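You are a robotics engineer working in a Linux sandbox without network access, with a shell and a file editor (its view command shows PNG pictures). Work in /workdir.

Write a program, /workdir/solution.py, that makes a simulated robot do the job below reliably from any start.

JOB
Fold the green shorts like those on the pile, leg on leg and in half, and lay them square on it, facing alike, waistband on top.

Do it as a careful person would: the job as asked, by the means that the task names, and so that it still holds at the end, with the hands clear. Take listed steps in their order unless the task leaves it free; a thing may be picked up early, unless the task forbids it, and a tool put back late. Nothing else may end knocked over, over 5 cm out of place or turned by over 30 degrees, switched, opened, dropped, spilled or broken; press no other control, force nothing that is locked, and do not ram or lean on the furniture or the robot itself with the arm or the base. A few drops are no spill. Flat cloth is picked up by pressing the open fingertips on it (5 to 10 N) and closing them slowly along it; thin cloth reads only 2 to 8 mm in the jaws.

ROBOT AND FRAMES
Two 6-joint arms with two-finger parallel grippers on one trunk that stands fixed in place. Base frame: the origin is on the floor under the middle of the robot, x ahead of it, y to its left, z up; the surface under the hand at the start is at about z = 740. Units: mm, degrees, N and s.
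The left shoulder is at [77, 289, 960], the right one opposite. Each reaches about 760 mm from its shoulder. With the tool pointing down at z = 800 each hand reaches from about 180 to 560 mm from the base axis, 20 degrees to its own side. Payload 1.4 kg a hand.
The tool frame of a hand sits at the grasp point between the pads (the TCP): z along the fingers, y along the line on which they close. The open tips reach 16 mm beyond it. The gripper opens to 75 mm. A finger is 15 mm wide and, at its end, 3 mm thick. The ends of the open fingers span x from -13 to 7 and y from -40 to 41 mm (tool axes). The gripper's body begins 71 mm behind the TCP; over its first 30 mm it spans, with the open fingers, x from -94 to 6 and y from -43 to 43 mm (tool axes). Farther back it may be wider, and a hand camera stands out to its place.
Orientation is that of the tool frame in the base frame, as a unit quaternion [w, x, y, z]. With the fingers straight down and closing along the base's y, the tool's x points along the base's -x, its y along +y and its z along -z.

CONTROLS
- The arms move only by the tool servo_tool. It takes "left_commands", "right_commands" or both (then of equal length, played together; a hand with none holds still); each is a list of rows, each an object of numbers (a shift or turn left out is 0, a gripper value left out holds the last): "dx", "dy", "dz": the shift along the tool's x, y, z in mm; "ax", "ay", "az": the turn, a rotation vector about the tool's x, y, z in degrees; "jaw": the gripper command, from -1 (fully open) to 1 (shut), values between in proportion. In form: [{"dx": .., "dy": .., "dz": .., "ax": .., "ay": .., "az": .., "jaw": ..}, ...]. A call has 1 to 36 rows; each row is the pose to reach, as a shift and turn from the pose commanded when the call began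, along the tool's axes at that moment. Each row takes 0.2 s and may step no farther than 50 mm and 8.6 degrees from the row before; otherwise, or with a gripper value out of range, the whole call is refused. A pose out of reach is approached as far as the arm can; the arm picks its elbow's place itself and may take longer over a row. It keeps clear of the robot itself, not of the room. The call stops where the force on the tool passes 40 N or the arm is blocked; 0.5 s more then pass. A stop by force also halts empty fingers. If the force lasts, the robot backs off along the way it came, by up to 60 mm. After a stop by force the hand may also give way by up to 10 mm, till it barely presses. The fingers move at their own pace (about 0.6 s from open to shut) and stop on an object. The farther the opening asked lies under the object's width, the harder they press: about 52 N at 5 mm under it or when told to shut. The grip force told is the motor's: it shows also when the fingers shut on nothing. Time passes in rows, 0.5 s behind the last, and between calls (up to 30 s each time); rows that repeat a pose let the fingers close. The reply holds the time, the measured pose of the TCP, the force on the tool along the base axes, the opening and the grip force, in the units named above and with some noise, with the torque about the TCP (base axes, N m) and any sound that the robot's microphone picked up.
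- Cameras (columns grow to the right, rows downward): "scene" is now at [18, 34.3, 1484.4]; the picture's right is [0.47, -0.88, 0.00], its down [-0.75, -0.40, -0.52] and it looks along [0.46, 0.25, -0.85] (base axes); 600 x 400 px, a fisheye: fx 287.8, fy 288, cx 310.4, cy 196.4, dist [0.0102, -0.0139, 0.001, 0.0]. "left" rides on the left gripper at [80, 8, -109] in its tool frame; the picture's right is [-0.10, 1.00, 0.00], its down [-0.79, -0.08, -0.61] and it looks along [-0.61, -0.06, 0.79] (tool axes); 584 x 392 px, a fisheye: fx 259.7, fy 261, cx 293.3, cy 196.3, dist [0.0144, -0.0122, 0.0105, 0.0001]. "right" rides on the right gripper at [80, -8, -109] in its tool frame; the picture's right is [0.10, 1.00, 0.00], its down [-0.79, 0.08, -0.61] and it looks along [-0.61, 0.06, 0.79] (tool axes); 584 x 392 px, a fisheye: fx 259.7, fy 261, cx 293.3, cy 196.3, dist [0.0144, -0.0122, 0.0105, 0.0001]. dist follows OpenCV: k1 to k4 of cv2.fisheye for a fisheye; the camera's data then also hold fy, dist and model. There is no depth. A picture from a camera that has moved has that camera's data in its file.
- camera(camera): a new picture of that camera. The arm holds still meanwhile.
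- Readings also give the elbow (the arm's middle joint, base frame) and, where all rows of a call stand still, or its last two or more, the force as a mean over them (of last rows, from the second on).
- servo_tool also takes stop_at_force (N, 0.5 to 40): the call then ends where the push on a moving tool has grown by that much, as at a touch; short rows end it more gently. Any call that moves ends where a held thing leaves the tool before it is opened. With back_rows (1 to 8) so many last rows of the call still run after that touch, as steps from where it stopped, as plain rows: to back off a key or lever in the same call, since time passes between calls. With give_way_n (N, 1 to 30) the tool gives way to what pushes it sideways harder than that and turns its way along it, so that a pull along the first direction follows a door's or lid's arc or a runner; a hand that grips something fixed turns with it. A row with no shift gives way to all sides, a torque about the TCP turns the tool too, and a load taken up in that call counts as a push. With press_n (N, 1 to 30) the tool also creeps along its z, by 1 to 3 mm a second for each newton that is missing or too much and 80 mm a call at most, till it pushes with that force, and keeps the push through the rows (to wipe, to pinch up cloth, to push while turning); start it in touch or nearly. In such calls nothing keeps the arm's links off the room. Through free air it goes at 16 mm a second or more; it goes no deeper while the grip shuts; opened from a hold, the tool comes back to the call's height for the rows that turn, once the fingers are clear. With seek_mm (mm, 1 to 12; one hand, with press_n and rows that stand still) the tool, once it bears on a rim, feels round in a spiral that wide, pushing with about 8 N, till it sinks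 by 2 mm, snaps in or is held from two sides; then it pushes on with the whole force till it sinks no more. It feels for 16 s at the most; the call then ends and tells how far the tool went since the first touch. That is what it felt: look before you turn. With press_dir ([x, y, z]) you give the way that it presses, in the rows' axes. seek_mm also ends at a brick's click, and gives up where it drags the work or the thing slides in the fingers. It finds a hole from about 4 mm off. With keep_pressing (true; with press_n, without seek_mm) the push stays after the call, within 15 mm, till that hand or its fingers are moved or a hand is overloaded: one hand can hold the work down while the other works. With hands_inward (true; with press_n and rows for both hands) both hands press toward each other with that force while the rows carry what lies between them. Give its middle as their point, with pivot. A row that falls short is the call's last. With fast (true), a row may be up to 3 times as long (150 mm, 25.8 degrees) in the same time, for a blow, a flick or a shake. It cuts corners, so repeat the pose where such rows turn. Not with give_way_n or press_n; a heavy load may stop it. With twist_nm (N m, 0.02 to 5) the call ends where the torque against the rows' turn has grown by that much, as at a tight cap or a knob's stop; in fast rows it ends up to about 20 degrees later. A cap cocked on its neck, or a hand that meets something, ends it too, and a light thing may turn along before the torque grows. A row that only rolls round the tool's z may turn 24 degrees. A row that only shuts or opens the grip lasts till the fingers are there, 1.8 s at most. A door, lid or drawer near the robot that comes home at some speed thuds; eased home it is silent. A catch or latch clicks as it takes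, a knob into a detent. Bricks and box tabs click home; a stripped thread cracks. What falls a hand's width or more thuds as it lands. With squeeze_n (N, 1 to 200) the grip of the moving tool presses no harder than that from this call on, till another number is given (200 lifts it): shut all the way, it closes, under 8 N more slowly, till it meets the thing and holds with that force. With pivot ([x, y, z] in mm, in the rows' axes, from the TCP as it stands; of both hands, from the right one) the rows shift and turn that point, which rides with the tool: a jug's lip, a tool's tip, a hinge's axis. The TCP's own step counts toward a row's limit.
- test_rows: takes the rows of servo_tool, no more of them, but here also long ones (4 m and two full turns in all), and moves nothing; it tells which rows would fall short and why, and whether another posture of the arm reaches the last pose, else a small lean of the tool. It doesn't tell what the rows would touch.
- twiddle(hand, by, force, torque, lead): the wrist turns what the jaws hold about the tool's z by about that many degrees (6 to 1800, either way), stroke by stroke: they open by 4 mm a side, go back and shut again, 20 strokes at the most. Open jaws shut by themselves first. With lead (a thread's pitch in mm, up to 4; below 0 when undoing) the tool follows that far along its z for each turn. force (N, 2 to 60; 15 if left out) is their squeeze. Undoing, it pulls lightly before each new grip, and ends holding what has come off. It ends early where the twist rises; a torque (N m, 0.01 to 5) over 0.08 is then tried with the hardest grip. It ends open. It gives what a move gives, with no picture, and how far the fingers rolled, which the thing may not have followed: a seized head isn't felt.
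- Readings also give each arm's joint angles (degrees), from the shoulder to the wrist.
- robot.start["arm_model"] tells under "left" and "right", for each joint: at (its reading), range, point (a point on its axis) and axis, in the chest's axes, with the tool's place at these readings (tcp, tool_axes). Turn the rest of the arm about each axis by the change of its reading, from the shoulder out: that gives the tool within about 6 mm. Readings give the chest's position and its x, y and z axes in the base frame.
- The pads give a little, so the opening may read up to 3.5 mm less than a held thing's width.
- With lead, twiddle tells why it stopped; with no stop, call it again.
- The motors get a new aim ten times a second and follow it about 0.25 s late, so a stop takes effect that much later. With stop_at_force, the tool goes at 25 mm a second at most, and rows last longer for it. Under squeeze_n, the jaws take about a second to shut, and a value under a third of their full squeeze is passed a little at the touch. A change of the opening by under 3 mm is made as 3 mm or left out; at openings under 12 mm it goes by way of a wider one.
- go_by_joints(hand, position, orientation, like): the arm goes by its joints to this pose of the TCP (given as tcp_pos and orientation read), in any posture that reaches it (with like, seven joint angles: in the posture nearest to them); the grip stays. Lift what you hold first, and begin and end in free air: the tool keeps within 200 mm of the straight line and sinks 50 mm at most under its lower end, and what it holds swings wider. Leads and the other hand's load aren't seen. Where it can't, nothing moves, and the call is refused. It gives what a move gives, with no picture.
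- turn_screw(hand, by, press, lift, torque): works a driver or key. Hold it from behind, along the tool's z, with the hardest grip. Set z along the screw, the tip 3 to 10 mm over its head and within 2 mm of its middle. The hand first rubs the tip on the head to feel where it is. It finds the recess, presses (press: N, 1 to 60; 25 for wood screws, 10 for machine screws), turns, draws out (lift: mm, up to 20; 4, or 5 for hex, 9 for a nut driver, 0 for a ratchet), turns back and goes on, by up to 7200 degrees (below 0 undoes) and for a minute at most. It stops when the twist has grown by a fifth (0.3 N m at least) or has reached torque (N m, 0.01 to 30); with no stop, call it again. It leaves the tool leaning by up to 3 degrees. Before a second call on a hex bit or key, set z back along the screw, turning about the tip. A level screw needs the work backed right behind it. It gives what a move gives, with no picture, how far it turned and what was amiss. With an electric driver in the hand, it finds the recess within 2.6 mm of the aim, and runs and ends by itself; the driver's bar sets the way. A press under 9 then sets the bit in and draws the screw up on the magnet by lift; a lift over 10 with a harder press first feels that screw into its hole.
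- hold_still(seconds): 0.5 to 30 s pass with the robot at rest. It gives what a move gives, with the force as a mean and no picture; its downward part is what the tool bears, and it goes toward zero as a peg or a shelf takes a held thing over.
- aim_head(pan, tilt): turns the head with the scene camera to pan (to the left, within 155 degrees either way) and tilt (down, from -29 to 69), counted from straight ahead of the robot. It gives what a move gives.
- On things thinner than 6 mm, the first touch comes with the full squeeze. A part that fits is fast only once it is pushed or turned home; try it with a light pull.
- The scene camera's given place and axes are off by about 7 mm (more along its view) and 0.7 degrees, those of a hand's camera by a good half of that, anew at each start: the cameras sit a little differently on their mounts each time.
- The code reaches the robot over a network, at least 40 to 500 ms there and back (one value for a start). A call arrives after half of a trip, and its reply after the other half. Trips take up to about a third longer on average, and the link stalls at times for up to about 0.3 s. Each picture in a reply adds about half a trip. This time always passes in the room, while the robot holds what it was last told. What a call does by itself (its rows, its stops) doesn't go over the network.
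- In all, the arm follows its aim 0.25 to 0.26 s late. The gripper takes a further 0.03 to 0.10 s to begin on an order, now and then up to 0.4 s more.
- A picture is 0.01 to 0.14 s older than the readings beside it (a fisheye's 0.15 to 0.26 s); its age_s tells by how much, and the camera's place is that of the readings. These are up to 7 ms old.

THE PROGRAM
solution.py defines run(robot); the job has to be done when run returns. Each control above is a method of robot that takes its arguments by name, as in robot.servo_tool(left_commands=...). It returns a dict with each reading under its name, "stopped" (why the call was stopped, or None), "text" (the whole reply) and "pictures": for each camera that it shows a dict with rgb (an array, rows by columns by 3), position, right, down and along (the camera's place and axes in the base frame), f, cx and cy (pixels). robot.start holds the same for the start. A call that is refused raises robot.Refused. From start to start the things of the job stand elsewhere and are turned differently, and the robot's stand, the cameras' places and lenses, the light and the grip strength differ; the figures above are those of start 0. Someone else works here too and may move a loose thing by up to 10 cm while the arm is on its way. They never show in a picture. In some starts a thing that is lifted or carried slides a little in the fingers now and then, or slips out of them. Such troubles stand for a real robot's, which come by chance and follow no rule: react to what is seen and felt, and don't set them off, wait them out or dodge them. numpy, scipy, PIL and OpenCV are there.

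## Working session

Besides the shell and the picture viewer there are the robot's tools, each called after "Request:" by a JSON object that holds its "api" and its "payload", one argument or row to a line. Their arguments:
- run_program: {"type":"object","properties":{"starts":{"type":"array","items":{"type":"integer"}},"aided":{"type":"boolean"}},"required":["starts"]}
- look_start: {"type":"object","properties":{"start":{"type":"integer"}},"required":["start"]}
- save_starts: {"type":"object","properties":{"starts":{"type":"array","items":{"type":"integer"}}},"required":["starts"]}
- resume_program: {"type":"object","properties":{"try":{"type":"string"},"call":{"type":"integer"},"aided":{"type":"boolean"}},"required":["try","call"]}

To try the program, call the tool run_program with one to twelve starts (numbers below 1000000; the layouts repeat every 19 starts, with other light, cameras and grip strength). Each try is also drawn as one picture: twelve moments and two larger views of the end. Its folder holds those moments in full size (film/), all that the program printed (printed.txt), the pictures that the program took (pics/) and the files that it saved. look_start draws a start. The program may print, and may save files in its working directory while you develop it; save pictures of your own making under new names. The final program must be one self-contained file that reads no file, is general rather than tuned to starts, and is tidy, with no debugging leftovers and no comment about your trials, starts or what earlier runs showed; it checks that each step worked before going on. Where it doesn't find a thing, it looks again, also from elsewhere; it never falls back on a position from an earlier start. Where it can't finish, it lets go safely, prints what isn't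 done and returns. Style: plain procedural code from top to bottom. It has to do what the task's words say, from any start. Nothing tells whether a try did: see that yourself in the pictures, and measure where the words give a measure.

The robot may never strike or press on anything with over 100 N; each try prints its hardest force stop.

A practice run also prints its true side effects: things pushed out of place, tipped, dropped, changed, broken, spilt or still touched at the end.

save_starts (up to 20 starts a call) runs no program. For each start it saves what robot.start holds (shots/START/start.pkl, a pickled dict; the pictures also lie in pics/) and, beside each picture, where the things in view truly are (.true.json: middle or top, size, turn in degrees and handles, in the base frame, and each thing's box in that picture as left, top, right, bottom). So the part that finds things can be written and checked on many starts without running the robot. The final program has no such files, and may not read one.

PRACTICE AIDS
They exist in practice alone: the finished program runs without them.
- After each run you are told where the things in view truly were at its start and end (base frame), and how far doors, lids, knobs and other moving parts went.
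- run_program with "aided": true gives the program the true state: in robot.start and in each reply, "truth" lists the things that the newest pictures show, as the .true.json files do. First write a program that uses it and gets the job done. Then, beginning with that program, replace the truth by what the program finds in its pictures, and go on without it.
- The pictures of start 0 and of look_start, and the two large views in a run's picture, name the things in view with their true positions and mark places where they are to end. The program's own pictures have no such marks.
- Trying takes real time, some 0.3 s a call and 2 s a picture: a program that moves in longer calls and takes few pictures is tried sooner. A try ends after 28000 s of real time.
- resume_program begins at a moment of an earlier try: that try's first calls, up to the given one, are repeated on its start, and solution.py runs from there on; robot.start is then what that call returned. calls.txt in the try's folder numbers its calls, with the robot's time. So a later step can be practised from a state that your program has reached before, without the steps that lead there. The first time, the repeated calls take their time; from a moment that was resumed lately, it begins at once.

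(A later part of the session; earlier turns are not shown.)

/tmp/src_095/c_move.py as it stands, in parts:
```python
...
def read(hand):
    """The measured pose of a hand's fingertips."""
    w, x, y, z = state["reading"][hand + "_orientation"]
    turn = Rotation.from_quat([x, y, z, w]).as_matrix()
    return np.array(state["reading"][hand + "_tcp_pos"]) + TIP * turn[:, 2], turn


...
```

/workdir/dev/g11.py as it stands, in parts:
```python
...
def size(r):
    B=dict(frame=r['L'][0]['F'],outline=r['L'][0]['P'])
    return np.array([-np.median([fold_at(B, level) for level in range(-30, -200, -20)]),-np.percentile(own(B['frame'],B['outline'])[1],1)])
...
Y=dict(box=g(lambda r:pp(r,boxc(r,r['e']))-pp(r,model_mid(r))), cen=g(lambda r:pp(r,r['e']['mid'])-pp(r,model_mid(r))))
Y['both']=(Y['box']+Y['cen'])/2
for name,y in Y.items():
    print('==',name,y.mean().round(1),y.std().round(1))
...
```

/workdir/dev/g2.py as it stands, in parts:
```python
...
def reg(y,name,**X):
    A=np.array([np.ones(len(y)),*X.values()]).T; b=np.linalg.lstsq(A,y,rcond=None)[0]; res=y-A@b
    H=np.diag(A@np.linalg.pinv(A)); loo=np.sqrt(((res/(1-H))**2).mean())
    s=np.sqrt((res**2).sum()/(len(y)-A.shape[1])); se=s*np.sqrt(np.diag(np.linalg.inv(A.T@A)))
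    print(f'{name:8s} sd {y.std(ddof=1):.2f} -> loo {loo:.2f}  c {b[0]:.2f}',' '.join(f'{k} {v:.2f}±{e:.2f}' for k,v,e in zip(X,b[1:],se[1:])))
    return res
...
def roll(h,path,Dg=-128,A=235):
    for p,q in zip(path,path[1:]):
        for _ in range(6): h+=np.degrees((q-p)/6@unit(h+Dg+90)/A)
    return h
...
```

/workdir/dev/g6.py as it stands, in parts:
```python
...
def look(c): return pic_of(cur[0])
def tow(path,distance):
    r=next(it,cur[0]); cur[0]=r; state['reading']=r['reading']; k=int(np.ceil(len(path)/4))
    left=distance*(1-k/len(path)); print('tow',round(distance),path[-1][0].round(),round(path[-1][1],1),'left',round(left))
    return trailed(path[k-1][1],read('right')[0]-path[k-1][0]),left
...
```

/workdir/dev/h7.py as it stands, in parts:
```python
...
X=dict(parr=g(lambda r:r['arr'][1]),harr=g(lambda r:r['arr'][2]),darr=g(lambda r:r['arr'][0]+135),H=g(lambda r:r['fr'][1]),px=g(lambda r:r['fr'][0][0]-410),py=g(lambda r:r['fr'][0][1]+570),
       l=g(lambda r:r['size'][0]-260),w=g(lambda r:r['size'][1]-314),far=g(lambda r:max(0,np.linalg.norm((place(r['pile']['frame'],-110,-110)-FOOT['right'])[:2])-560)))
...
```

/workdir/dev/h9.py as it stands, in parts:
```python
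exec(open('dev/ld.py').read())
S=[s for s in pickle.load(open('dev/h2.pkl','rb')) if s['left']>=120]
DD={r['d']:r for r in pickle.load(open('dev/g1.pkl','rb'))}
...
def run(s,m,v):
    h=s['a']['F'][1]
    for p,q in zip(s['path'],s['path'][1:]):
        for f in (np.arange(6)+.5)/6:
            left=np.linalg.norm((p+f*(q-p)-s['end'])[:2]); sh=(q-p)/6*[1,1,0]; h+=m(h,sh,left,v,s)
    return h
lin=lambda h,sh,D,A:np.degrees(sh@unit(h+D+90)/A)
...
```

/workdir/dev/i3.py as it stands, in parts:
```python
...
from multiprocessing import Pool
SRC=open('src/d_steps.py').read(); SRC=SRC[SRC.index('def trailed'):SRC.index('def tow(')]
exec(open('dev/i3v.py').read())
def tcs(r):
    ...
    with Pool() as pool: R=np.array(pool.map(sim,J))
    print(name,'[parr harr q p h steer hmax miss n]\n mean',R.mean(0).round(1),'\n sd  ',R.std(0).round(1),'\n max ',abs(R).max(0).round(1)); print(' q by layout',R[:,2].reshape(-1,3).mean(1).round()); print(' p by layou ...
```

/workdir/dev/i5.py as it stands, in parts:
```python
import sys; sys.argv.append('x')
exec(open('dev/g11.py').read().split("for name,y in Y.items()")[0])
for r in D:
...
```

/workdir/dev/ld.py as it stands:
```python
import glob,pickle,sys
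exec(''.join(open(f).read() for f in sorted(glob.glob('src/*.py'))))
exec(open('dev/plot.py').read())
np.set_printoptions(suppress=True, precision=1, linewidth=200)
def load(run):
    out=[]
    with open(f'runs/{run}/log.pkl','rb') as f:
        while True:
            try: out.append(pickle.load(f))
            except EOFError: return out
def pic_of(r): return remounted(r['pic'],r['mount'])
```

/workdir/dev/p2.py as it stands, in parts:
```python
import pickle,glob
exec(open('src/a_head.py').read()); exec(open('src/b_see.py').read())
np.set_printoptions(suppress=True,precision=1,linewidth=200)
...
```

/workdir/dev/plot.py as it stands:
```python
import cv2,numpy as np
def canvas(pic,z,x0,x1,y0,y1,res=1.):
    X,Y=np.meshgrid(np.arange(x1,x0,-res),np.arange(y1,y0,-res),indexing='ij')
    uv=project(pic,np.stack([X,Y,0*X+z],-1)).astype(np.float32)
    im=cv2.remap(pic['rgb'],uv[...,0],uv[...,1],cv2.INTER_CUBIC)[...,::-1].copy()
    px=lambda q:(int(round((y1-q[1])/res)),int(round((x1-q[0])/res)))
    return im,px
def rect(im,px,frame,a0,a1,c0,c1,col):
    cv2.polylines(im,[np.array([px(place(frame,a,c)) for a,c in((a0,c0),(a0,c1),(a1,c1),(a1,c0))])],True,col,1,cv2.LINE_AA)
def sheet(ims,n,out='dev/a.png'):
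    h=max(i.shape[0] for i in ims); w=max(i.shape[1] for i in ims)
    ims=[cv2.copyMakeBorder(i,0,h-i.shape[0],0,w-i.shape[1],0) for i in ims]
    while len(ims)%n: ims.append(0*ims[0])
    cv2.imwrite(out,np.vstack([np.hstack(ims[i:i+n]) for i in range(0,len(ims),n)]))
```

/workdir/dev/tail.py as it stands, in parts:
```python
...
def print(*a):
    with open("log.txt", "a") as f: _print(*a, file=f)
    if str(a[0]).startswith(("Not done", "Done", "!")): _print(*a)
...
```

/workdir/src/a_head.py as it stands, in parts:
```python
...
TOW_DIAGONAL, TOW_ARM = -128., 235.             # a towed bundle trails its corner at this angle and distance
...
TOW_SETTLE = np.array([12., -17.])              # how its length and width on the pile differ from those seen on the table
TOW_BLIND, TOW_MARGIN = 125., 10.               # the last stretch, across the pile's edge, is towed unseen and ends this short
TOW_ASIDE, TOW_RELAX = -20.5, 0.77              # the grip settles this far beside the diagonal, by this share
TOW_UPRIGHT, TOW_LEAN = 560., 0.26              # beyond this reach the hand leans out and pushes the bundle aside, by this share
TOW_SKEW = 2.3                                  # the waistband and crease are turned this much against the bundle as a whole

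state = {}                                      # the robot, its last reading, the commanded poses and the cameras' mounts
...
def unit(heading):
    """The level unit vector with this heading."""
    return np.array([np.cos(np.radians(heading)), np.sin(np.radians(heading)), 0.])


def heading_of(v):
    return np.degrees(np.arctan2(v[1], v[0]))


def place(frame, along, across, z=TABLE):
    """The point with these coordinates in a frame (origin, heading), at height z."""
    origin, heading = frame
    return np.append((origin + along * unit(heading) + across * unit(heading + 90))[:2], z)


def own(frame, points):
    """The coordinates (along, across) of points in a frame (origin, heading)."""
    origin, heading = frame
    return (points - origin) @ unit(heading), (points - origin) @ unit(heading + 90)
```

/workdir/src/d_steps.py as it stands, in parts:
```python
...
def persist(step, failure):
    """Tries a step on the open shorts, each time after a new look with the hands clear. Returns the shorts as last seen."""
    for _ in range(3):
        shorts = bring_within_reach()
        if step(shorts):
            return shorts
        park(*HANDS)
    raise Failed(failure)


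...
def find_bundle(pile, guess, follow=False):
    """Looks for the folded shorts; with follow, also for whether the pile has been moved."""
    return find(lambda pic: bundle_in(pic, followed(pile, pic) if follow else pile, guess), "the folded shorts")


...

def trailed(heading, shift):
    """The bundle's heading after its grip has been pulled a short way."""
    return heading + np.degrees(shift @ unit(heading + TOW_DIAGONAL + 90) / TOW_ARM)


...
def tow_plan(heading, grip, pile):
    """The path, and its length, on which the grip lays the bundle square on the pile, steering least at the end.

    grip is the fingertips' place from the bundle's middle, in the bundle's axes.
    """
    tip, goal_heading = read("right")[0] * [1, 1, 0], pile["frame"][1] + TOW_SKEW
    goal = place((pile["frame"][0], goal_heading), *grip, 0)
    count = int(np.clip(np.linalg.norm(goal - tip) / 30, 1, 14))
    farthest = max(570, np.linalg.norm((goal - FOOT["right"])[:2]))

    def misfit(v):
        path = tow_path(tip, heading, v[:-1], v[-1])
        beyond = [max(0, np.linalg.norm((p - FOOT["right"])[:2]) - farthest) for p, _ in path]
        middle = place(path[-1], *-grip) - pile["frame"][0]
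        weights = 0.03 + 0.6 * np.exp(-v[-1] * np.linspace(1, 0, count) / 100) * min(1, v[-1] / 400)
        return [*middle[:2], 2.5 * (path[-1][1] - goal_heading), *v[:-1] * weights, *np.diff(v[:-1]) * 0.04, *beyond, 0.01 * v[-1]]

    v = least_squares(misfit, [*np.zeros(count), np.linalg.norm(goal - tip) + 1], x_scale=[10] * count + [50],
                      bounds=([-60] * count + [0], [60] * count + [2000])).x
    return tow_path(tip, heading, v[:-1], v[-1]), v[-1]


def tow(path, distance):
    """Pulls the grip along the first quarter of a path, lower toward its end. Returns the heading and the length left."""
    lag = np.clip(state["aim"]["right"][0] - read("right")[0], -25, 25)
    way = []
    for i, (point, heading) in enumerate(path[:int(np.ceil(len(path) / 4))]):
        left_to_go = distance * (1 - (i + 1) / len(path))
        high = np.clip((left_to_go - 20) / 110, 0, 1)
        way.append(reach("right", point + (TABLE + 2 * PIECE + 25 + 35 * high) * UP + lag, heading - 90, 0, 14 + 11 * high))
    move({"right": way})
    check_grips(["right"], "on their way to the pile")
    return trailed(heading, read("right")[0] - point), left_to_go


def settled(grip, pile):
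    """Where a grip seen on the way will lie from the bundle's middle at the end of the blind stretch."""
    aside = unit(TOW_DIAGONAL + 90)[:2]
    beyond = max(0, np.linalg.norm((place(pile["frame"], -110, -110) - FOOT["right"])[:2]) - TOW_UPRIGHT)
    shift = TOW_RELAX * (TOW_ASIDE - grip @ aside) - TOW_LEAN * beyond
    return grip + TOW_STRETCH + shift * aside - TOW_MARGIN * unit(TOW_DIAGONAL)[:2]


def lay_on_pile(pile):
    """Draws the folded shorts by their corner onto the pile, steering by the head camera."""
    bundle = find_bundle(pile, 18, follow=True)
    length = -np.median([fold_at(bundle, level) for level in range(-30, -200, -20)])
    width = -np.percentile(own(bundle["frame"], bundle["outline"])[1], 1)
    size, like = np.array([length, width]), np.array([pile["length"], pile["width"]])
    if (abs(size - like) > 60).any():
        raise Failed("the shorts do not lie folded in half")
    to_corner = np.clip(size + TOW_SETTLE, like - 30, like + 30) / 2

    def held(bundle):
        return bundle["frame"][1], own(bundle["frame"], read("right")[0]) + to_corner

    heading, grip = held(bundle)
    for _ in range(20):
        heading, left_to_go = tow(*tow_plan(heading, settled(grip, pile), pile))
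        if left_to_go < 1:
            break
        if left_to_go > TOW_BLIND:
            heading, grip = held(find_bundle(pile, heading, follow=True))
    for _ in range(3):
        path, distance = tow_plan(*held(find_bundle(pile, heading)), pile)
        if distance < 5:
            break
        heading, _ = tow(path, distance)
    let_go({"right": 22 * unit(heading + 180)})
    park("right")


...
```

```bash
cd /workdir; cat > dev/i6.py <<'E'
exec(open('dev/h9.py').read().split("M=dict")[0].replace(" if s['left']>=120]","]"))
# steering at the end of each step: extrapolated from this and the next step's mean steering
for i,s in enumerate(S):
    nxt=S[i+1] if i+1<len(S) and S[i+1]['d']==s['d'] else None
    s['se']=(s['st']+nxt['st'])/2 if nxt else 0; s['sp']=S[i-1]['se'] if s['i'] else 0
    s['stp']=S[i-1]['st'] if s['i'] else 0
T=[s for s in S if s['left']>=120 and '164' not in s['d']]
M=dict(const=(lambda h,sh,left,v,s:lin(h,sh,v[0],v[1]),[-120,200],lambda v,s:0),
 el=(lambda h,sh,left,v,s:lin(h,sh,v[0],v[1]),[-120,200,0],lambda v,s:v[2]*(s['se']-s['sp'])),
 el2=(lambda h,sh,left,v,s:lin(h,sh,v[0],v[1]),[-120,200,0],lambda v,s:v[2]*(s['st']-s['stp'])),
 dlin=(lambda h,sh,left,v,s:lin(h,sh,np.interp(left,[150,400],v[:2]),v[2]),[-128,-117,200],lambda v,s:0),
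 dlinel=(lambda h,sh,left,v,s:lin(h,sh,np.interp(left,[150,400],v[:2]),v[2]),[-128,-117,200,0],lambda v,s:v[3]*(s['st']-s['stp'])),
 head=(lambda h,sh,left,v,s:lin(h,sh,v[0]+v[2]*(h-20),v[1]),[-120,200,0],lambda v,s:0),
 headel=(lambda h,sh,left,v,s:lin(h,sh,v[0]+v[2]*(h-20),v[1]),[-120,200,0,0],lambda v,s:v[3]*(s['st']-s['stp'])),
 )
for k,(m,v0,ex) in M.items():
    f=lambda v:np.array([s['b']['F'][1]-run(s,m,v)-ex(v,s) for s in T]); o=least_squares(f,v0,x_scale=np.maximum(np.abs(v0)/20,.03),loss='soft_l1',f_scale=2,max_nfev=12)
    r=o.fun; print(k,o.x.round(3),'rms',np.sqrt((r**2).mean()).round(2),'by back',[(r[[s['back']==b for s in T]].mean().round(1),r[[s['back']==b for s in T]].std().round(1)) for b in (1,2,3,4,5)])
    if k=='head':
        for lay in (14,17,8,18,12,13,5,9,16,10): print('   ',lay,[r[[s['back']==b and int(s['d'].split('start')[1])%19==lay for s in T]].round().astype(int).tolist() for b in (1,2,3,4,5)])
E
python3 dev/i6.py 2>&1 | sed 's/np.float64//g'
```

```text
const [-121.9  199.5] rms 2.95 by back [((1.1), (1.5)), ((1.4), (2.5)), ((-0.2), (3.4)), ((-2.8), (2.6)), ((-0.3), (2.2))]
el [-121.7  207.3    0.1] rms 2.34 by back [((-0.6), (1.7)), ((0.4), (2.3)), ((0.6), (3.1)), ((-0.4), (2.1)), ((-0.5), (1.7))]
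el2 [-121.6  216.     0.1] rms 2.46 by back [((-0.4), (1.5)), ((0.3), (2.5)), ((1.0), (3.3)), ((-0.9), (2.2)), ((-0.2), (1.8))]
dlin [-132.  -119.5  191. ] rms 2.69 by back [((-0.6), (1.4)), ((0.9), (2.4)), ((0.5), (3.5)), ((-1.8), (2.8)), ((-0.0), (1.7))]
dlinel [-124.2 -121.   211.4    0. ] rms 2.46 by back [((-0.6), (1.4)), ((0.3), (2.5)), ((1.0), (3.3)), ((-0.9), (2.2)), ((-0.2), (1.7))]
head [-127.7  192.7    0.3] rms 2.47 by back [((-0.4), (1.6)), ((0.8), (2.3)), ((0.4), (3.1)), ((-1.1), (2.1)), ((-0.0), (2.2))]
    14 [[-1, -3, -1], [0, -1, -3], [-5, -4, -2], [-3, -1, -5], [1, 0, 1]]
    17 [[-3, -2], [-3, -3], [-8, -8], [-4, -2], [3, 2]]
    8 [[1, 1], [3, 2], [5, 1], [2, -1], [2, 1]]
    18 [[-2, -1], [-1, -1], [-1, -3], [-1, -3], [0, -1]]
    12 [[1], [-5], [0], [-2], [2]]
    13 [[-2, -3], [-3, -1], [1, -4], [-3, -2], [3, 3]]
    5 [[0, -1], [0, -1], [1, -3], [-1, 1], [1, -2]]
    9 [[1, -2, 0, 0], [4, 3, 1, 2], [4, 3, 1, 3], [0, 2, -2, 1], [-2, -1, -4, -1]]
    16 [[2, 1, -1], [1, 0, 1], [4, 1, 0], [0, -4, -5], [-1, -4, -3]]
    10 [[0, 0, 0], [2, 1, 1], [-2, 0, 3], [-4, -4, 2], [-5, -2]]
headel [-124.7  205.8    0.1    0. ] rms 2.41 by back [((-0.5), (1.5)), ((0.5), (2.4)), ((0.8), (3.2)), ((-0.8), (2.1)), ((-0.1), (2.0))]
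```

```bash
cd /workdir; cat > dev/i7.py <<'E'
import sys; names=sys.argv[1:]; sys.argv.append('x')
exec(open('dev/i6.py').read().split("M=dict")[0])
RES={}
for s in T: RES.setdefault(s['d'],{})[s['back']]=s['b']['F'][1]-run(s,lambda h,sh,left,v,s:lin(h,sh,-121.7,207.3),0)-0.075*(s['se']-s['sp'])
exec(open('dev/g11.py').read().split("for name,y in Y.items()")[0])
from multiprocessing import Pool
SRC=open('/tmp/src_095/d_steps.py').read(); SRC=SRC[SRC.index('def trailed'):SRC.index('def tow(')]
exec(open('dev/i3v.py').read())
def tcs(r):
    like=np.array([r['pile']['length'],r['pile']['width']]); return np.clip(size(r)+TOW_SETTLE,like-30,like+30)/2
def sim(a):
    global read
    i,name=a; r=D[i]; exec(V[name],globals()); pile=r['pile']; tc=tcs(r); res=RES[r['d']]
    Gs=[np.array(own(l['F'],l['tip']))+tc for l in r['L'][:r['k']+1]]
    L0=r['L'][0]; tip=L0['tip']*[1,1,0]; h=L0['F'][1]; G=Gs[0]; hs=h; looked=True; n=0; smax=0; hmax=0; miss=0; el=0; total=0
    for n in range(20):
        read=lambda hand:(tip,None)
        path,dist=tow_plan(hs,settled(G,pile),pile); k=int(np.ceil(len(path)/4)); left=dist*(1-k/len(path)); total+=dist-left
        if not looked: smax=max(smax,abs((heading_of(path[k-1][0]-tip)-(hs+path[k-1][1])/2+128+180)%360-180))
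        for p,hp in path[:k]:
            st=(heading_of(p-tip)-h+128+180)%360-180; h+=0.075*(st-el); el=st
            h=roll(h,[tip,p],-121.7,207.3); tip=p
        back=1+np.argmin(abs((left+dist)/2-np.array([170,250,340,450,650])))
        if looked: h+=res.get(back,0)
        looked=left>TOW_BLIND; hs=h if looked else hp; hmax=max(hmax,h)
        if looked: G=Gs[max(-len(Gs),-back)]; arr=(pp(r,place((tip,h),*-G)),h-r['fr'][1]); miss=max(miss,abs(h-hp))
        if left<1: break
    far=X['far'][i]; p=0.67*pp(r,tip)+0.37*arr[0]-0.56*arr[1]+0.2*far+20.4
    return arr[0],arr[1],arr[0]-1.55*(arr[1]-2.3)+0.26*far,p,hs-pile['frame'][1],smax,hmax,miss,total
I=sorted([i for i,r in enumerate(D) if r['d'] in RES],key=lambda i:int(D[i]['d'].split('start')[1])%19); LAY=np.array([int(D[i]['d'].split('start')[1])%19 for i in I])
for name in names:
    with Pool() as pool: R=np.array(pool.map(sim,[(i,name) for i in I]))
    print(name,'[parr harr q p h steer hmax miss total]\n mean',R.mean(0).round(1),'\n sd  ',R.std(0).round(1),'\n max ',abs(R).max(0).round(1))
    for k,c in (('q',2),('p',3)): print('',k,'by layout',np.array([R[LAY==l,c].mean() for l in range(19)]).round().astype(int))
E
cat > dev/i3v.py <<'E'
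V={'now':SRC}
def var(D1,A1,lo=110,hi=170,s=SRC):
    s=s.replace('''def trailed(heading, shift):''','''def trailed(heading, shift, left=0):''').replace('unit(heading + TOW_DIAGONAL + 90) / TOW_ARM)',f'unit(heading + np.interp(left,[{lo},{hi}],[TOW_DIAGONAL,{D1}]) + 90) / np.interp(left,[{lo},{hi}],[TOW_ARM,{A1}]))')
    return s.replace('''    for angle in steering:''','''    for i,angle in enumerate(steering):''').replace('trailed(heading, shift)\n','trailed(heading, shift, distance*(1-(i+.5)/len(steering)))\n')
V['a']=var(-122,200)
V['b']=var(-118,195,100,350)
V['c']=var(-116,195,130,400)
E
time python3 dev/i7.py now a b c
```

```text
Traceback (most recent call last):
  File "/workdir/dev/i7.py", line 2, in <module>
    exec(open('dev/i6.py').read().split("M=dict")[0])
    ~~~~^^^^^^^^^^^^^^^^^^^^^^^^^^^^^^^^^^^^^^^^^^^^^
  File "<string>", line 1
    exec(open('dev/h9.py').read().split("
                                        ^
SyntaxError: unterminated string literal (detected at line 1)

real	0m0.031s
user	0m0.026s
sys	0m0.004s
```

```bash
cd /workdir; sed -i '2s/split("M=dict")/split("\\nM=dict")/' dev/i7.py; time python3 dev/i7.py now a b c
```

```text
now [parr harr q p h steer hmax miss total]
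 mean [ -6.9  -0.3  -0.1   1.8   1.6  14.5  64.9   7.9 808.7] 
 sd   [13.9  5.  13.1  5.5  0.8 10.4 14.1  2.6 87.2] 
 max  [ 30.6   9.9  38.   16.7   2.6  43.9  87.8  12.7 966.9]
 q by layout [ -7  -8   4  -8 -13   5   1  -4  -6  -2 -10 -15  16  13  22  -9  -9  28   6]
 p by layout [ 1  1  8  1 -1  4  2 -1  0 -3 -6 -1  9  8  9 -2 -2 14  3]
a [parr harr q p h steer hmax miss total]
 mean [-14.1   6.3 -17.5  -5.    2.4   9.3  58.7   4.6 737.1] 
 sd   [10.   4.4 12.1  5.   0.6  5.9 15.8  2.  94.9] 
 max  [ 38.5  16.9  36.4  12.5   3.3  25.7  84.9  10.  923.7]
 q by layout [-19 -21 -22 -22 -29 -19 -29 -26 -24 -16 -25 -32  -4 -12   4 -25 -23   8  -5]
 p by layout [ -3  -4  -2  -4  -7  -5  -9  -9  -6  -9 -12  -8   1  -1   2  -8  -7   6  -1]
b [parr harr q p h steer hmax miss total]
 mean [-10.2   5.6 -12.6  -3.    2.1  10.3  58.9   4.1 742.3] 
 sd   [10.7  4.8 13.2  5.5  0.7  7.1 15.4  1.7 93.7] 
 max  [ 35.5  16.3  32.   11.6   3.1  33.8  84.6   8.5 914.6]
 q by layout [-17 -17 -17 -18 -26 -11 -20 -14 -19 -14 -22 -28   8  -4   9 -21 -20  18  -3]
 p by layout [ -3  -2  -1  -3  -5  -2  -6  -5  -5  -7 -11  -6   6   2   4  -6  -6  10   0]
c [parr harr q p h steer hmax miss total]
 mean [ -8.6   4.7  -9.6  -1.9   2.   10.5  59.1   4.  750.1] 
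 sd   [11.5  4.8 13.8  5.7  0.8  8.6 15.4  1.7 93.5] 
 max  [ 34.   13.5  27.7  12.5   3.1  38.5  84.1   8.3 919.7]
 q by layout [-15 -15 -14 -16 -25  -5 -14 -12 -16 -12 -19 -27  12   2  12 -20 -18  23  -2]
 p by layout [-2 -1  1 -2 -5  0 -4 -4 -3 -7 -9 -6  7  4  6 -6 -5 12  0]
real	0m52.104s
user	1m37.606s
sys	0m0.239s
```

```bash
cd /workdir; cat > dev/i8.py <<'E'
import sys; sys.argv.append('x')
exec(open('dev/g11.py').read().split("for name,y in Y.items()")[0])
S=[]
for r in D:
    like=np.array([r['pile']['length'],r['pile']['width']]); tc=np.clip(size(r)+TOW_SETTLE,like-30,like+30)/2
    L=r['L'][:r['k']+1]; L=[l for i,l in enumerate(L) if i==0 or np.linalg.norm(l['tip']-L[i-1]['tip'])>5]; prev=0
    for j,(a,b) in enumerate(zip(L,L[1:])):
        G=np.array(own(a['F'],a['tip']))+tc; read=lambda h:(a['tip'],None)
        path,dist=tow_plan(a['F'][1],settled(G,r['pile']),r['pile']); k=int(np.ceil(len(path)/4))
        err=(b['tip']-path[k-1][0])*[1,1,0]; pts=[a['tip']*[1,1,0]]+[p+err*(i+1)/k for i,(p,h) in enumerate(path[:k])]
        se=(heading_of(pts[-1]-pts[-2])-b['F'][1]+128+180)%360-180
        S.append(dict(d=r['d'],lay=int(r['d'].split('start')[1])%19,back=len(L)-1-j,pts=pts,ha=a['F'][1],hb=b['F'][1],ta=a['tw'],tb=b['tw'],err=np.linalg.norm(err),se=se,sp=prev,gp=G@unit(-38)[:2],left=dist,plan=path[k-1][1])); prev=se
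pickle.dump(S,open('dev/i8.pkl','wb'))
E
python3 dev/i8.py; cat > dev/i9.py <<'E'
exec(open('dev/ld.py').read())
T=[s for s in pickle.load(open('dev/i8.pkl','rb')) if s['err']<28 and '164' not in s['d']]; print(len(T))
def run(s,m,v):
    h=s['ha']
    for p,q in zip(s['pts'],s['pts'][1:]):
        hd,n=heading_of(q-p),np.linalg.norm(q-p)/3
        for f in range(3): h+=np.degrees(n*m(np.radians((hd-h+128+180)%360-180),v,s,p,h))
    return h
R=np.radians
M=dict(sin=(lambda a,v,s,p,h:np.sin(a-R(v[0]))/v[1],[6,200],0),
 lin=(lambda a,v,s,p,h:(a-R(v[0]))/v[1],[6,200],0),
 asym=(lambda a,v,s,p,h:np.sin(a-R(v[0]))/v[1+int(a>R(v[0]))],[6,200,200],0),
 cub=(lambda a,v,s,p,h:((a-R(v[0]))+v[2]*(a-R(v[0]))**3)/v[1],[6,200,0],0),
 sinel=(lambda a,v,s,p,h:np.sin(a-R(v[0]))/v[1],[6,200,0],1),
 linel=(lambda a,v,s,p,h:(a-R(v[0]))/v[1],[6,200,0],1),
 cubel=(lambda a,v,s,p,h:((a-R(v[0]))+v[2]*(a-R(v[0]))**3)/v[1],[6,200,0,0],1),
 xel=(lambda a,v,s,p,h:np.sin(a-R(v[0]+v[2]*(p[0]-450)))/v[1],[6,200,0,0],1),
 xyel=(lambda a,v,s,p,h:np.sin(a-R(v[0]+v[2]*(p[0]-450)+v[3]*(p[1]+400)))/v[1],[6,200,0,0,0],1),
 xy=(lambda a,v,s,p,h:np.sin(a-R(v[0]+v[2]*(p[0]-450)+v[3]*(p[1]+400)))/v[1],[6,200,0,0],0),
 gpel=(lambda a,v,s,p,h:np.sin(a-R(v[0]+v[2]*(s['gp']+30)))/v[1],[6,200,0,0],1),
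 hel=(lambda a,v,s,p,h:np.sin(a-R(v[0]+v[2]*(h-30)))/v[1],[6,200,0,0],1),
 )
for k,(m,v0,el) in M.items():
    f=lambda v:np.array([s['hb']-run(s,m,v)-el*v[-1]*(s['se']-s['sp']) for s in T]); o=least_squares(f,v0,x_scale=np.maximum(np.abs(v0)/20,.03),loss='soft_l1',f_scale=2,max_nfev=12)
    r=o.fun; hard=np.array([s['lay'] in (12,13,14,17,18,5) for s in T]); back=np.array([s['back'] for s in T])
    print(k,np.round(o.x*100)/100 if 0 else [float(f'{x:.3g}') for x in o.x],'rms',np.sqrt((r**2).mean()).round(2),'hard',np.round([r[hard&(back==b)].mean() for b in (1,2,3,4,5)],1),'easy',np.round([r[~hard&(back==b)].mean() for b in (1,2,3,4,5)],1))
E
python3 dev/i9.py 2>&1 | grep -v Warn
```

```text
168
sin [5.8, 206.0] rms 2.36 hard [-1.  -2.2 -4.4 -2.1 -0.5] easy [1.3 1.9 1.3 0.  0.1]
lin [5.39, 240.0] rms 2.46 hard [-0.3 -1.2 -4.2 -2.7 -0.5] easy [ 0.8  1.7  1.5 -0.5  0.6]
asym [2.76, 193.0, 218.0] rms 2.3 hard [-0.5 -1.4 -4.  -2.  -0.1] easy [ 0.8  1.9  1.6 -0.5  0.1]
cub [5.74, 215.0, -0.117] rms 2.36 hard [-0.8 -1.9 -4.4 -2.3 -0.5] easy [ 1.2  1.9  1.4 -0.1  0.3]
sinel [5.64, 209.0, 0.0102] rms 2.34 hard [-1.2 -2.4 -4.6 -1.6 -0.5] easy [1.  1.6 1.1 0.3 0.1]
linel [5.3, 244.0, 0.0143] rms 2.42 hard [-0.7 -1.5 -4.5 -1.9 -0.5] easy [0.5 1.3 1.4 0.  0.6]
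cubel [5.56, 221.0, -0.104, 0.0115] rms 2.34 hard [-1.  -2.1 -4.6 -1.7 -0.5] easy [0.9 1.6 1.2 0.2 0.3]
xel [4.97, 212.0, 0.0498, -0.0151] rms 2.09 hard [-1.4 -2.2 -3.4 -1.   0.1] easy [ 0.5  1.3  1.   0.4 -0. ]
xyel [4.46, 207.0, 0.0436, 0.0104, -0.0175] rms 2.07 hard [-1.2 -2.  -3.2 -1.   0.1] easy [0.1 1.2 1.1 0.3 0.2]
xy [4.63, 210.0, 0.0318, 0.0074] rms 2.12 hard [-1.5 -2.3 -3.8 -0.6 -0.1] easy [0.2 1.1 1.  0.6 0.2]
gpel [5.65, 209.0, 0.0023, 0.0102] rms 2.34 hard [-1.2 -2.4 -4.6 -1.6 -0.5] easy [1.  1.6 1.1 0.3 0.1]
hel [3.05, 200.0, 0.177, -0.0207] rms 2.21 hard [-1.7 -2.3 -3.5 -1.4 -0.1] easy [0.5 1.6 1.4 0.3 0.1]
```

```bash
cd /workdir; python3 - <<'E'
s=open('dev/i7.py').read()
a=s.index("exec(open('dev/i6.py')"); b=s.index("exec(open('dev/g11.py')")
s=s[:a]+'''exec(open('dev/i9.py').read().split("M=dict")[0])
RES={}
for s in T: RES.setdefault(s['d'],{})[s['back']]=s['hb']-run(s,lambda a,v,s,p,h:np.sin(a-R(5.8))/206,0)
'''+s[b:]
s=s.replace("h+=0.075*(st-el); el=st","pass").replace("-121.7,207.3","-122.2,206")
open('dev/i7.py','w').write(s)
E
cat >> dev/i3v.py <<'E'
def soft(s,lim,w): return s.replace("*beyond, 0.01","*beyond, *(%g*np.clip(-%g-v[:-1],0,None)*(np.arange(count)>=count/4)), 0.01"%(w,lim))
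V['d']=soft(V['a'],40,0.3)
V['e']=soft(V['a'],30,0.3)
V['f']=soft(var(-122,170),40,0.2)
V['g']=soft(SRC,35,0.3)
E
time python3 dev/i7.py now a d e f g
```

```text
168
now [parr harr q p h steer hmax miss total]
 mean [ -7.1  -0.1  -0.7   1.5   1.6  14.8  65.1   5.6 807.6] 
 sd   [13.4  5.9 12.7  5.5  0.7  9.2 13.1  2.9 86.4] 
 max  [ 31.4  13.7  38.8  17.    2.8  38.6  86.6  13.1 962.7]
 q by layout [ -6  -5   1  -3 -14  -7  -5   1  -5  -2 -13  -6   8   4  25 -11 -10  22   9]
 p by layout [ 2  2  6  3 -1  0  0  1  1 -3 -7  2  6  5 10 -3 -2 11  5]
a [parr harr q p h steer hmax miss total]
 mean [-15.3   7.6 -20.8  -6.3   2.6  12.1  58.7   3.4 736.7] 
 sd   [11.8  5.1 15.1  6.1  0.7  7.2 15.   1.7 93.9] 
 max  [ 40.7  19.3  46.   16.    3.9  37.5  82.6   8.6 912.3]
 q by layout [-25 -25 -29 -22 -43 -22 -34 -28 -33 -20 -30 -25  -6 -12   5 -30 -29  11  -9]
 p by layout [ -5  -6  -5  -4 -12  -6 -11 -10 -11 -10 -14  -5   0  -1   3 -10  -9   7  -3]
d [parr harr q p h steer hmax miss total]
 mean [-15.4   8.8 -22.6  -7.    2.7  11.9  58.6   3.4 730.6] 
 sd   [11.5  4.8 13.5  5.4  0.6  7.3 15.1  1.7 91.6] 
 max  [ 40.7  20.6  46.8  15.8   4.   39.5  86.    8.5 922.3]
 q by layout [-25 -25 -29 -22 -44 -29 -41 -28 -29 -20 -30 -23 -17 -23   2 -30 -29   3  -9]
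 p by layout [ -5  -6  -5  -4 -12  -9 -14 -10  -9 -10 -14  -4  -4  -5   2 -10  -9   3  -3]
e [parr harr q p h steer hmax miss total]
 mean [-15.2   9.3 -23.3  -7.2   2.8  12.9  58.    3.4 723.5] 
 sd   [11.7  4.4 13.   5.2  0.5  7.4 14.5  1.6 89. ] 
 max  [ 40.7  20.1  47.2  15.8   4.3  35.4  84.2   8.5 931.8]
 q by layout [-25 -26 -30 -23 -46 -33 -29 -30 -32 -20 -30 -24 -10 -25  -1 -30 -29  -1 -10]
 p by layout [ -5  -6  -6  -4 -13 -10 -10 -11 -10 -10 -14  -5  -2  -6   0 -10  -9   2  -3]
f [parr harr q p h steer hmax miss total]
 mean [-19.2  11.1 -30.1 -10.    3.2  17.3  56.5   6.4 708.7] 
 sd   [11.2  4.5 14.   5.1  0.6  8.7 14.8  2.7 87.4] 
 max  [ 43.2  25.1  67.1  21.6   4.   35.3  82.9  11.6 892.4]
 q by layout [-46 -35 -33 -33 -59 -37 -48 -31 -40 -21 -35 -39 -25 -28  -7 -32 -33  -5 -20]
 p by layout [-13  -9  -7  -9 -18 -12 -16 -11 -13 -10 -15 -11  -7  -8  -2 -11 -11   0  -8]
g [parr harr q p h steer hmax miss total]
 mean [ -8.1   2.7  -6.   -0.6   1.9  11.8  64.    5.5 782.3] 
 sd   [11.6  5.5 11.4  4.8  0.6  6.7 12.7  2.9 86.5] 
 max  [ 31.4  17.7  29.3  12.1   3.1  26.6  85.8  13.1 962.9]
 q by layout [-12  -7  -2  -6 -23 -18 -16  -8 -14  -2 -13  -7 -10  -6  13 -11 -10  14   5]
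 p by layout [ 0  1  5  2 -4 -5 -4 -2 -3 -3 -7  2 -1  1  6 -3 -2  8  3]
real	1m5.296s
user	2m6.299s
sys	0m0.275s
```

```bash
cd /workdir; cat > dev/j1.py <<'E'
__name__='x'
exec(open('dev/h7.py').read())
for n in ('dbox','dcen','pres'): reg(Y[n],n,**{k:X[k] for k in ('l','w','parr','harr')})
reg((Y['pbox']+Y['pcen'])/2,'p',**{k:X[k] for k in ('l','w','parr','harr','far')})
E
python3 dev/j1.py
cat >> dev/i3v.py <<'E'
V['h']=soft(SRC,25,0.2)
V['i']=soft(SRC,25,0.4)
V['j']=soft(SRC,35,0.3).replace('2.5 *','1.8 *')
V['k']=SRC.replace("*beyond, 0.01","*beyond, *(0.3*np.clip(-35-v[:-1],0,None))[int(np.ceil(count/4)):], 0.01")
V['l']=SRC.replace("*beyond, 0.01","*beyond, *(0.3*np.clip(-35-v[:-1],0,None)), 0.01")
E
python3 dev/i7.py h i j l
```

```text
dbox     sd 5.57 -> loo 3.96  c 2.86 l -0.02±0.08 w 0.04±0.10 parr 0.23±0.04 harr 0.03±0.10
dcen     sd 3.34 -> loo 3.80  c 0.71 l 0.05±0.07 w -0.10±0.10 parr -0.01±0.04 harr 0.09±0.09
pres     sd 4.61 -> loo 4.07  c 1.89 l 0.39±0.08 w -0.11±0.10 parr 0.08±0.04 harr 0.00±0.10
p        sd 9.02 -> loo 5.49  c 1.06 l 0.53±0.11 w -0.23±0.13 parr 0.48±0.06 harr -0.53±0.13 far 0.13±0.03
168
h [parr harr q p h steer hmax miss total]
 mean [ -7.7   3.1  -6.2  -0.6   1.9  11.8  63.9   5.5 781.9] 
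 sd   [12.1  5.3 12.3  5.   0.7  7.3 12.9  2.9 90.2] 
 max  [ 31.4  16.8  32.1  12.1   3.2  33.1  85.9  13.1 965.1]
 q by layout [-12  -9  -3  -7 -25 -19 -16  -9 -15  -2 -13  -8 -10   0  13 -11 -10  18   4]
 p by layout [ 0  1  5  2 -5 -5 -5 -3 -3 -3 -7  2 -1  3  6 -3 -2 10  2]
i [parr harr q p h steer hmax miss total]
 mean [ -8.7   6.5 -12.5  -3.1   2.2  11.2  62.2   5.4 761.2] 
 sd   [11.4  5.9 12.3  4.7  0.6  6.6 12.   2.9 85.1] 
 max  [ 31.4  20.3  43.3  12.9   3.8  28.2  84.8  13.  959.8]
 q by layout [-13 -11 -10 -10 -36 -27 -29 -23 -27  -2 -13 -11 -12 -15   2 -11 -10   3  -6]
 p by layout [  0   0   2   0 -10  -8  -9  -8  -8  -3  -7   0  -2  -2   2  -3  -2   4  -1]
j [parr harr q p h steer hmax miss total]
 mean [ -7.9   4.4  -8.4  -1.9   1.9   9.6  63.4   5.5 770.4] 
 sd   [11.7  5.7 12.7  4.3  0.9  5.6 12.6  2.9 83.8] 
 max  [ 31.2  20.1  39.7  12.6   4.1  22.4  85.4  13.1 952.1]
 q by layout [-12  -8  -3  -7 -26 -22 -21 -10 -26  -2 -12 -10 -15 -11  10 -13  -9   7   7]
 p by layout [ 0  0  3  1 -5 -5 -6 -3 -7 -3 -7  0 -3 -1  4 -3 -2  4  2]
l [parr harr q p h steer hmax miss total]
 mean [ -2.5   3.4  -1.5   1.4   1.4  18.5  63.9   5.5 778.1] 
 sd   [16.7  6.9 15.3  6.5  1.  12.7 12.7  2.9 89.3] 
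 max  [ 31.9  23.9  41.3  18.4   3.1  46.5  85.8  13.1 947.2]
 q by layout [ -8  -4   3  -4 -22  -8 -22  -5  -6  -2 -13  -2  -3   8  28 -11  -9  30   5]
 p by layout [ 2  2  7  3 -4  0 -7 -1  0 -3 -7  4  2  7 12 -3 -2 15  3]
```

```bash
cd /workdir; python3 - <<'E'
s=open('src/a_head.py').read()
s=s.replace("TOW_ASIDE, TOW_RELAX = -20.5, 0.77","TOW_ASIDE, TOW_RELAX = -21.5, 0.77")
s=s.replace("TOW_SKEW = 2.3 ","TOW_LONG = 0.45                                 # a bundle longer than the pile ends aside by this share of the excess\nTOW_SKEW = 2.3 ")
open('src/a_head.py','w').write(s)
s=open('src/d_steps.py').read()
def rep(a,b):
    global s
    assert s.count(a)==1,a
    s=s.replace(a,b)
rep('''    grip is the fingertips' place from the bundle's middle, in the bundle's axes.
''','''    grip is the fingertips' place from the bundle's middle, in the bundle's axes. Beyond its first quarter
    the path keeps some steering in reserve.
''')
rep('''        return [*middle[:2], 2.5 * (path[-1][1] - goal_heading), *v[:-1] * weights, *np.diff(v[:-1]) * 0.04, *beyond, 0.01 * v[-1]]
''','''        sharp = (-35 - v[int(np.ceil(count / 4)):-1]).clip(0)
        return [*middle[:2], 1.8 * (path[-1][1] - goal_heading), *v[:-1] * weights, *np.diff(v[:-1]) * 0.04,
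                *0.3 * sharp, *beyond, 0.01 * v[-1]]
''')
rep('''def tow(path, distance):
    """Pulls the grip along the first quarter of a path, lower toward its end. Returns the heading and the length left."""
    lag = np.clip(state["aim"]["right"][0] - read("right")[0], -25, 25)
''','''def tow_lag():
    """How far the towing hand trails its command."""
    return np.clip(state["aim"]["right"][0] - read("right")[0], [-30, -30, -24], 30)


def tow(path, distance, lag):
    """Pulls the grip along the first quarter of a path, lower toward its end. Returns the heading and the length left."""
''')
rep('''like + 30) / 2

''','''like + 30) / 2
    allowance = TOW_LONG * (like[0] - 2 * to_corner[0]) * unit(TOW_DIAGONAL + 90)[:2]

''')
rep("tow(*tow_plan(heading, settled(grip, pile), pile))","tow(*tow_plan(heading, settled(grip, pile) + allowance, pile), tow_lag())")
rep('''    for _ in range(3):
        path, distance = tow_plan(*held(find_bundle(pile, heading)), pile)
        if distance < 5:
            break
        heading, _ = tow(path, distance)
''','''    lag = tow_lag()
    for share in (0.85, 1.05, 1.25):            # too far can't be undone, so the pull is raised by steps
        heading, grip = held(find_bundle(pile, heading))
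        path, distance = tow_plan(heading, grip + allowance, pile)
        if distance < 6:
            break
        heading, _ = tow(path, distance, lag * [share, share, 1])
''')
open('src/d_steps.py','w').write(s)
E
sed -i 's/^def tow(path,distance):/def tow_lag(): return np.zeros(3)\ndef tow(path,distance,lag):/' dev/g6.py; python3 dev/build.py final; head -5 dev/ld.py; python3 dev/g6.py; diff -r src /tmp/src_095
```

```text
import glob,pickle,sys
exec(''.join(open(f).read() for f in sorted(glob.glob('src/*.py'))))
exec(open('dev/plot.py').read())
np.set_printoptions(suppress=True, precision=1, linewidth=200)
def load(run):
  plan 23.4 [-137.  -83.] ()
tow 729 [ 326. -863.    0.] 29.0 left 521
  plan 23.4 [-137.  -83.] ()
tow 729 [ 326. -863.    0.] 29.0 left 521
  plan 45.3 [-135.  -83.] ()
tow 523 [ 327. -862.    0.] 29.0 left 373
  plan 45.5 [-134.  -82.] ()
tow 395 [ 326. -859.    0.] 28.2 left 296
  plan 37.0 [-140.  -88.] ()
tow 315 [ 322. -866.    0.] 27.3 left 210
  plan 29.6 [-147.  -96.] ()
tow 228 [ 318. -875.    0.] 26.2 left 163
  plan 25.6 [-144.  -95.] ()
tow 177 [ 318. -872.    0.] 24.3 left 106
  plan 37.3 [-144.  -95.] ()
tow 17 [ 348. -892.    0.] 33.6 left 0
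  plan 27.7 [-141. -114.] ()
tow 17 [ 347. -896.    0.] 24.1 left 0
  plan 27.9 [-142. -113.] ()
tow 17 [ 347. -896.    0.] 24.2 left 0
  plan 27.7 [-141. -114.] ()
tow 17 [ 347. -896.    0.] 24.0 left 0
let go {'right': array([-19.5, -10.2,   0. ])}
diff -r src/a_head.py /tmp/src_095/a_head.py
39c39
< TOW_ASIDE, TOW_RELAX = -21.5, 0.77              # the grip settles this far beside the diagonal, by this share
---
> TOW_ASIDE, TOW_RELAX = -20.5, 0.77              # the grip settles this far beside the diagonal, by this share
41d40
< TOW_LONG = 0.45                                 # a bundle longer than the pile ends aside by this share of the excess
diff -r src/d_steps.py /tmp/src_095/d_steps.py
321,322c321
<     grip is the fingertips' place from the bundle's middle, in the bundle's axes. Beyond its first quarter
<     the path keeps some steering in reserve.
---
>     grip is the fingertips' place from the bundle's middle, in the bundle's axes.
334,336c333
<         sharp = (-35 - v[int(np.ceil(count / 4)):-1]).clip(0)
<         return [*middle[:2], 1.8 * (path[-1][1] - goal_heading), *v[:-1] * weights, *np.diff(v[:-1]) * 0.04,
<                 *0.3 * sharp, *beyond, 0.01 * v[-1]]
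---
>         return [*middle[:2], 2.5 * (path[-1][1] - goal_heading), *v[:-1] * weights, *np.diff(v[:-1]) * 0.04, *beyond, 0.01 * v[-1]]
343,348c340
< def tow_lag():
<     """How far the towing hand trails its command."""
<     return np.clip(state["aim"]["right"][0] - read("right")[0], [-30, -30, -24], 30)
< 
< 
< def tow(path, distance, lag):
---
> def tow(path, distance):
349a342
>     lag = np.clip(state["aim"]["right"][0] - read("right")[0], -25, 25)
377d369
<     allowance = TOW_LONG * (like[0] - 2 * to_corner[0]) * unit(TOW_DIAGONAL + 90)[:2]
384c376
<         heading, left_to_go = tow(*tow_plan(heading, settled(grip, pile) + allowance, pile), tow_lag())
---
>         heading, left_to_go = tow(*tow_plan(heading, settled(grip, pile), pile))
389,393c381,383
<     lag = tow_lag()
<     for share in (0.85, 1.05, 1.25):            # too far can't be undone, so the pull is raised by steps
<         heading, grip = held(find_bundle(pile, heading))
<         path, distance = tow_plan(heading, grip + allowance, pile)
<         if distance < 6:
---
>     for _ in range(3):
>         path, distance = tow_plan(*held(find_bundle(pile, heading)), pile)
>         if distance < 5:
395c385
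<         heading, _ = tow(path, distance, lag * [share, share, 1])
---
>         heading, _ = tow(path, distance)
```

```bash
cd /workdir; cp -r src /tmp/src_096; python3 -c "import solution"
```

```text
(no output)
```

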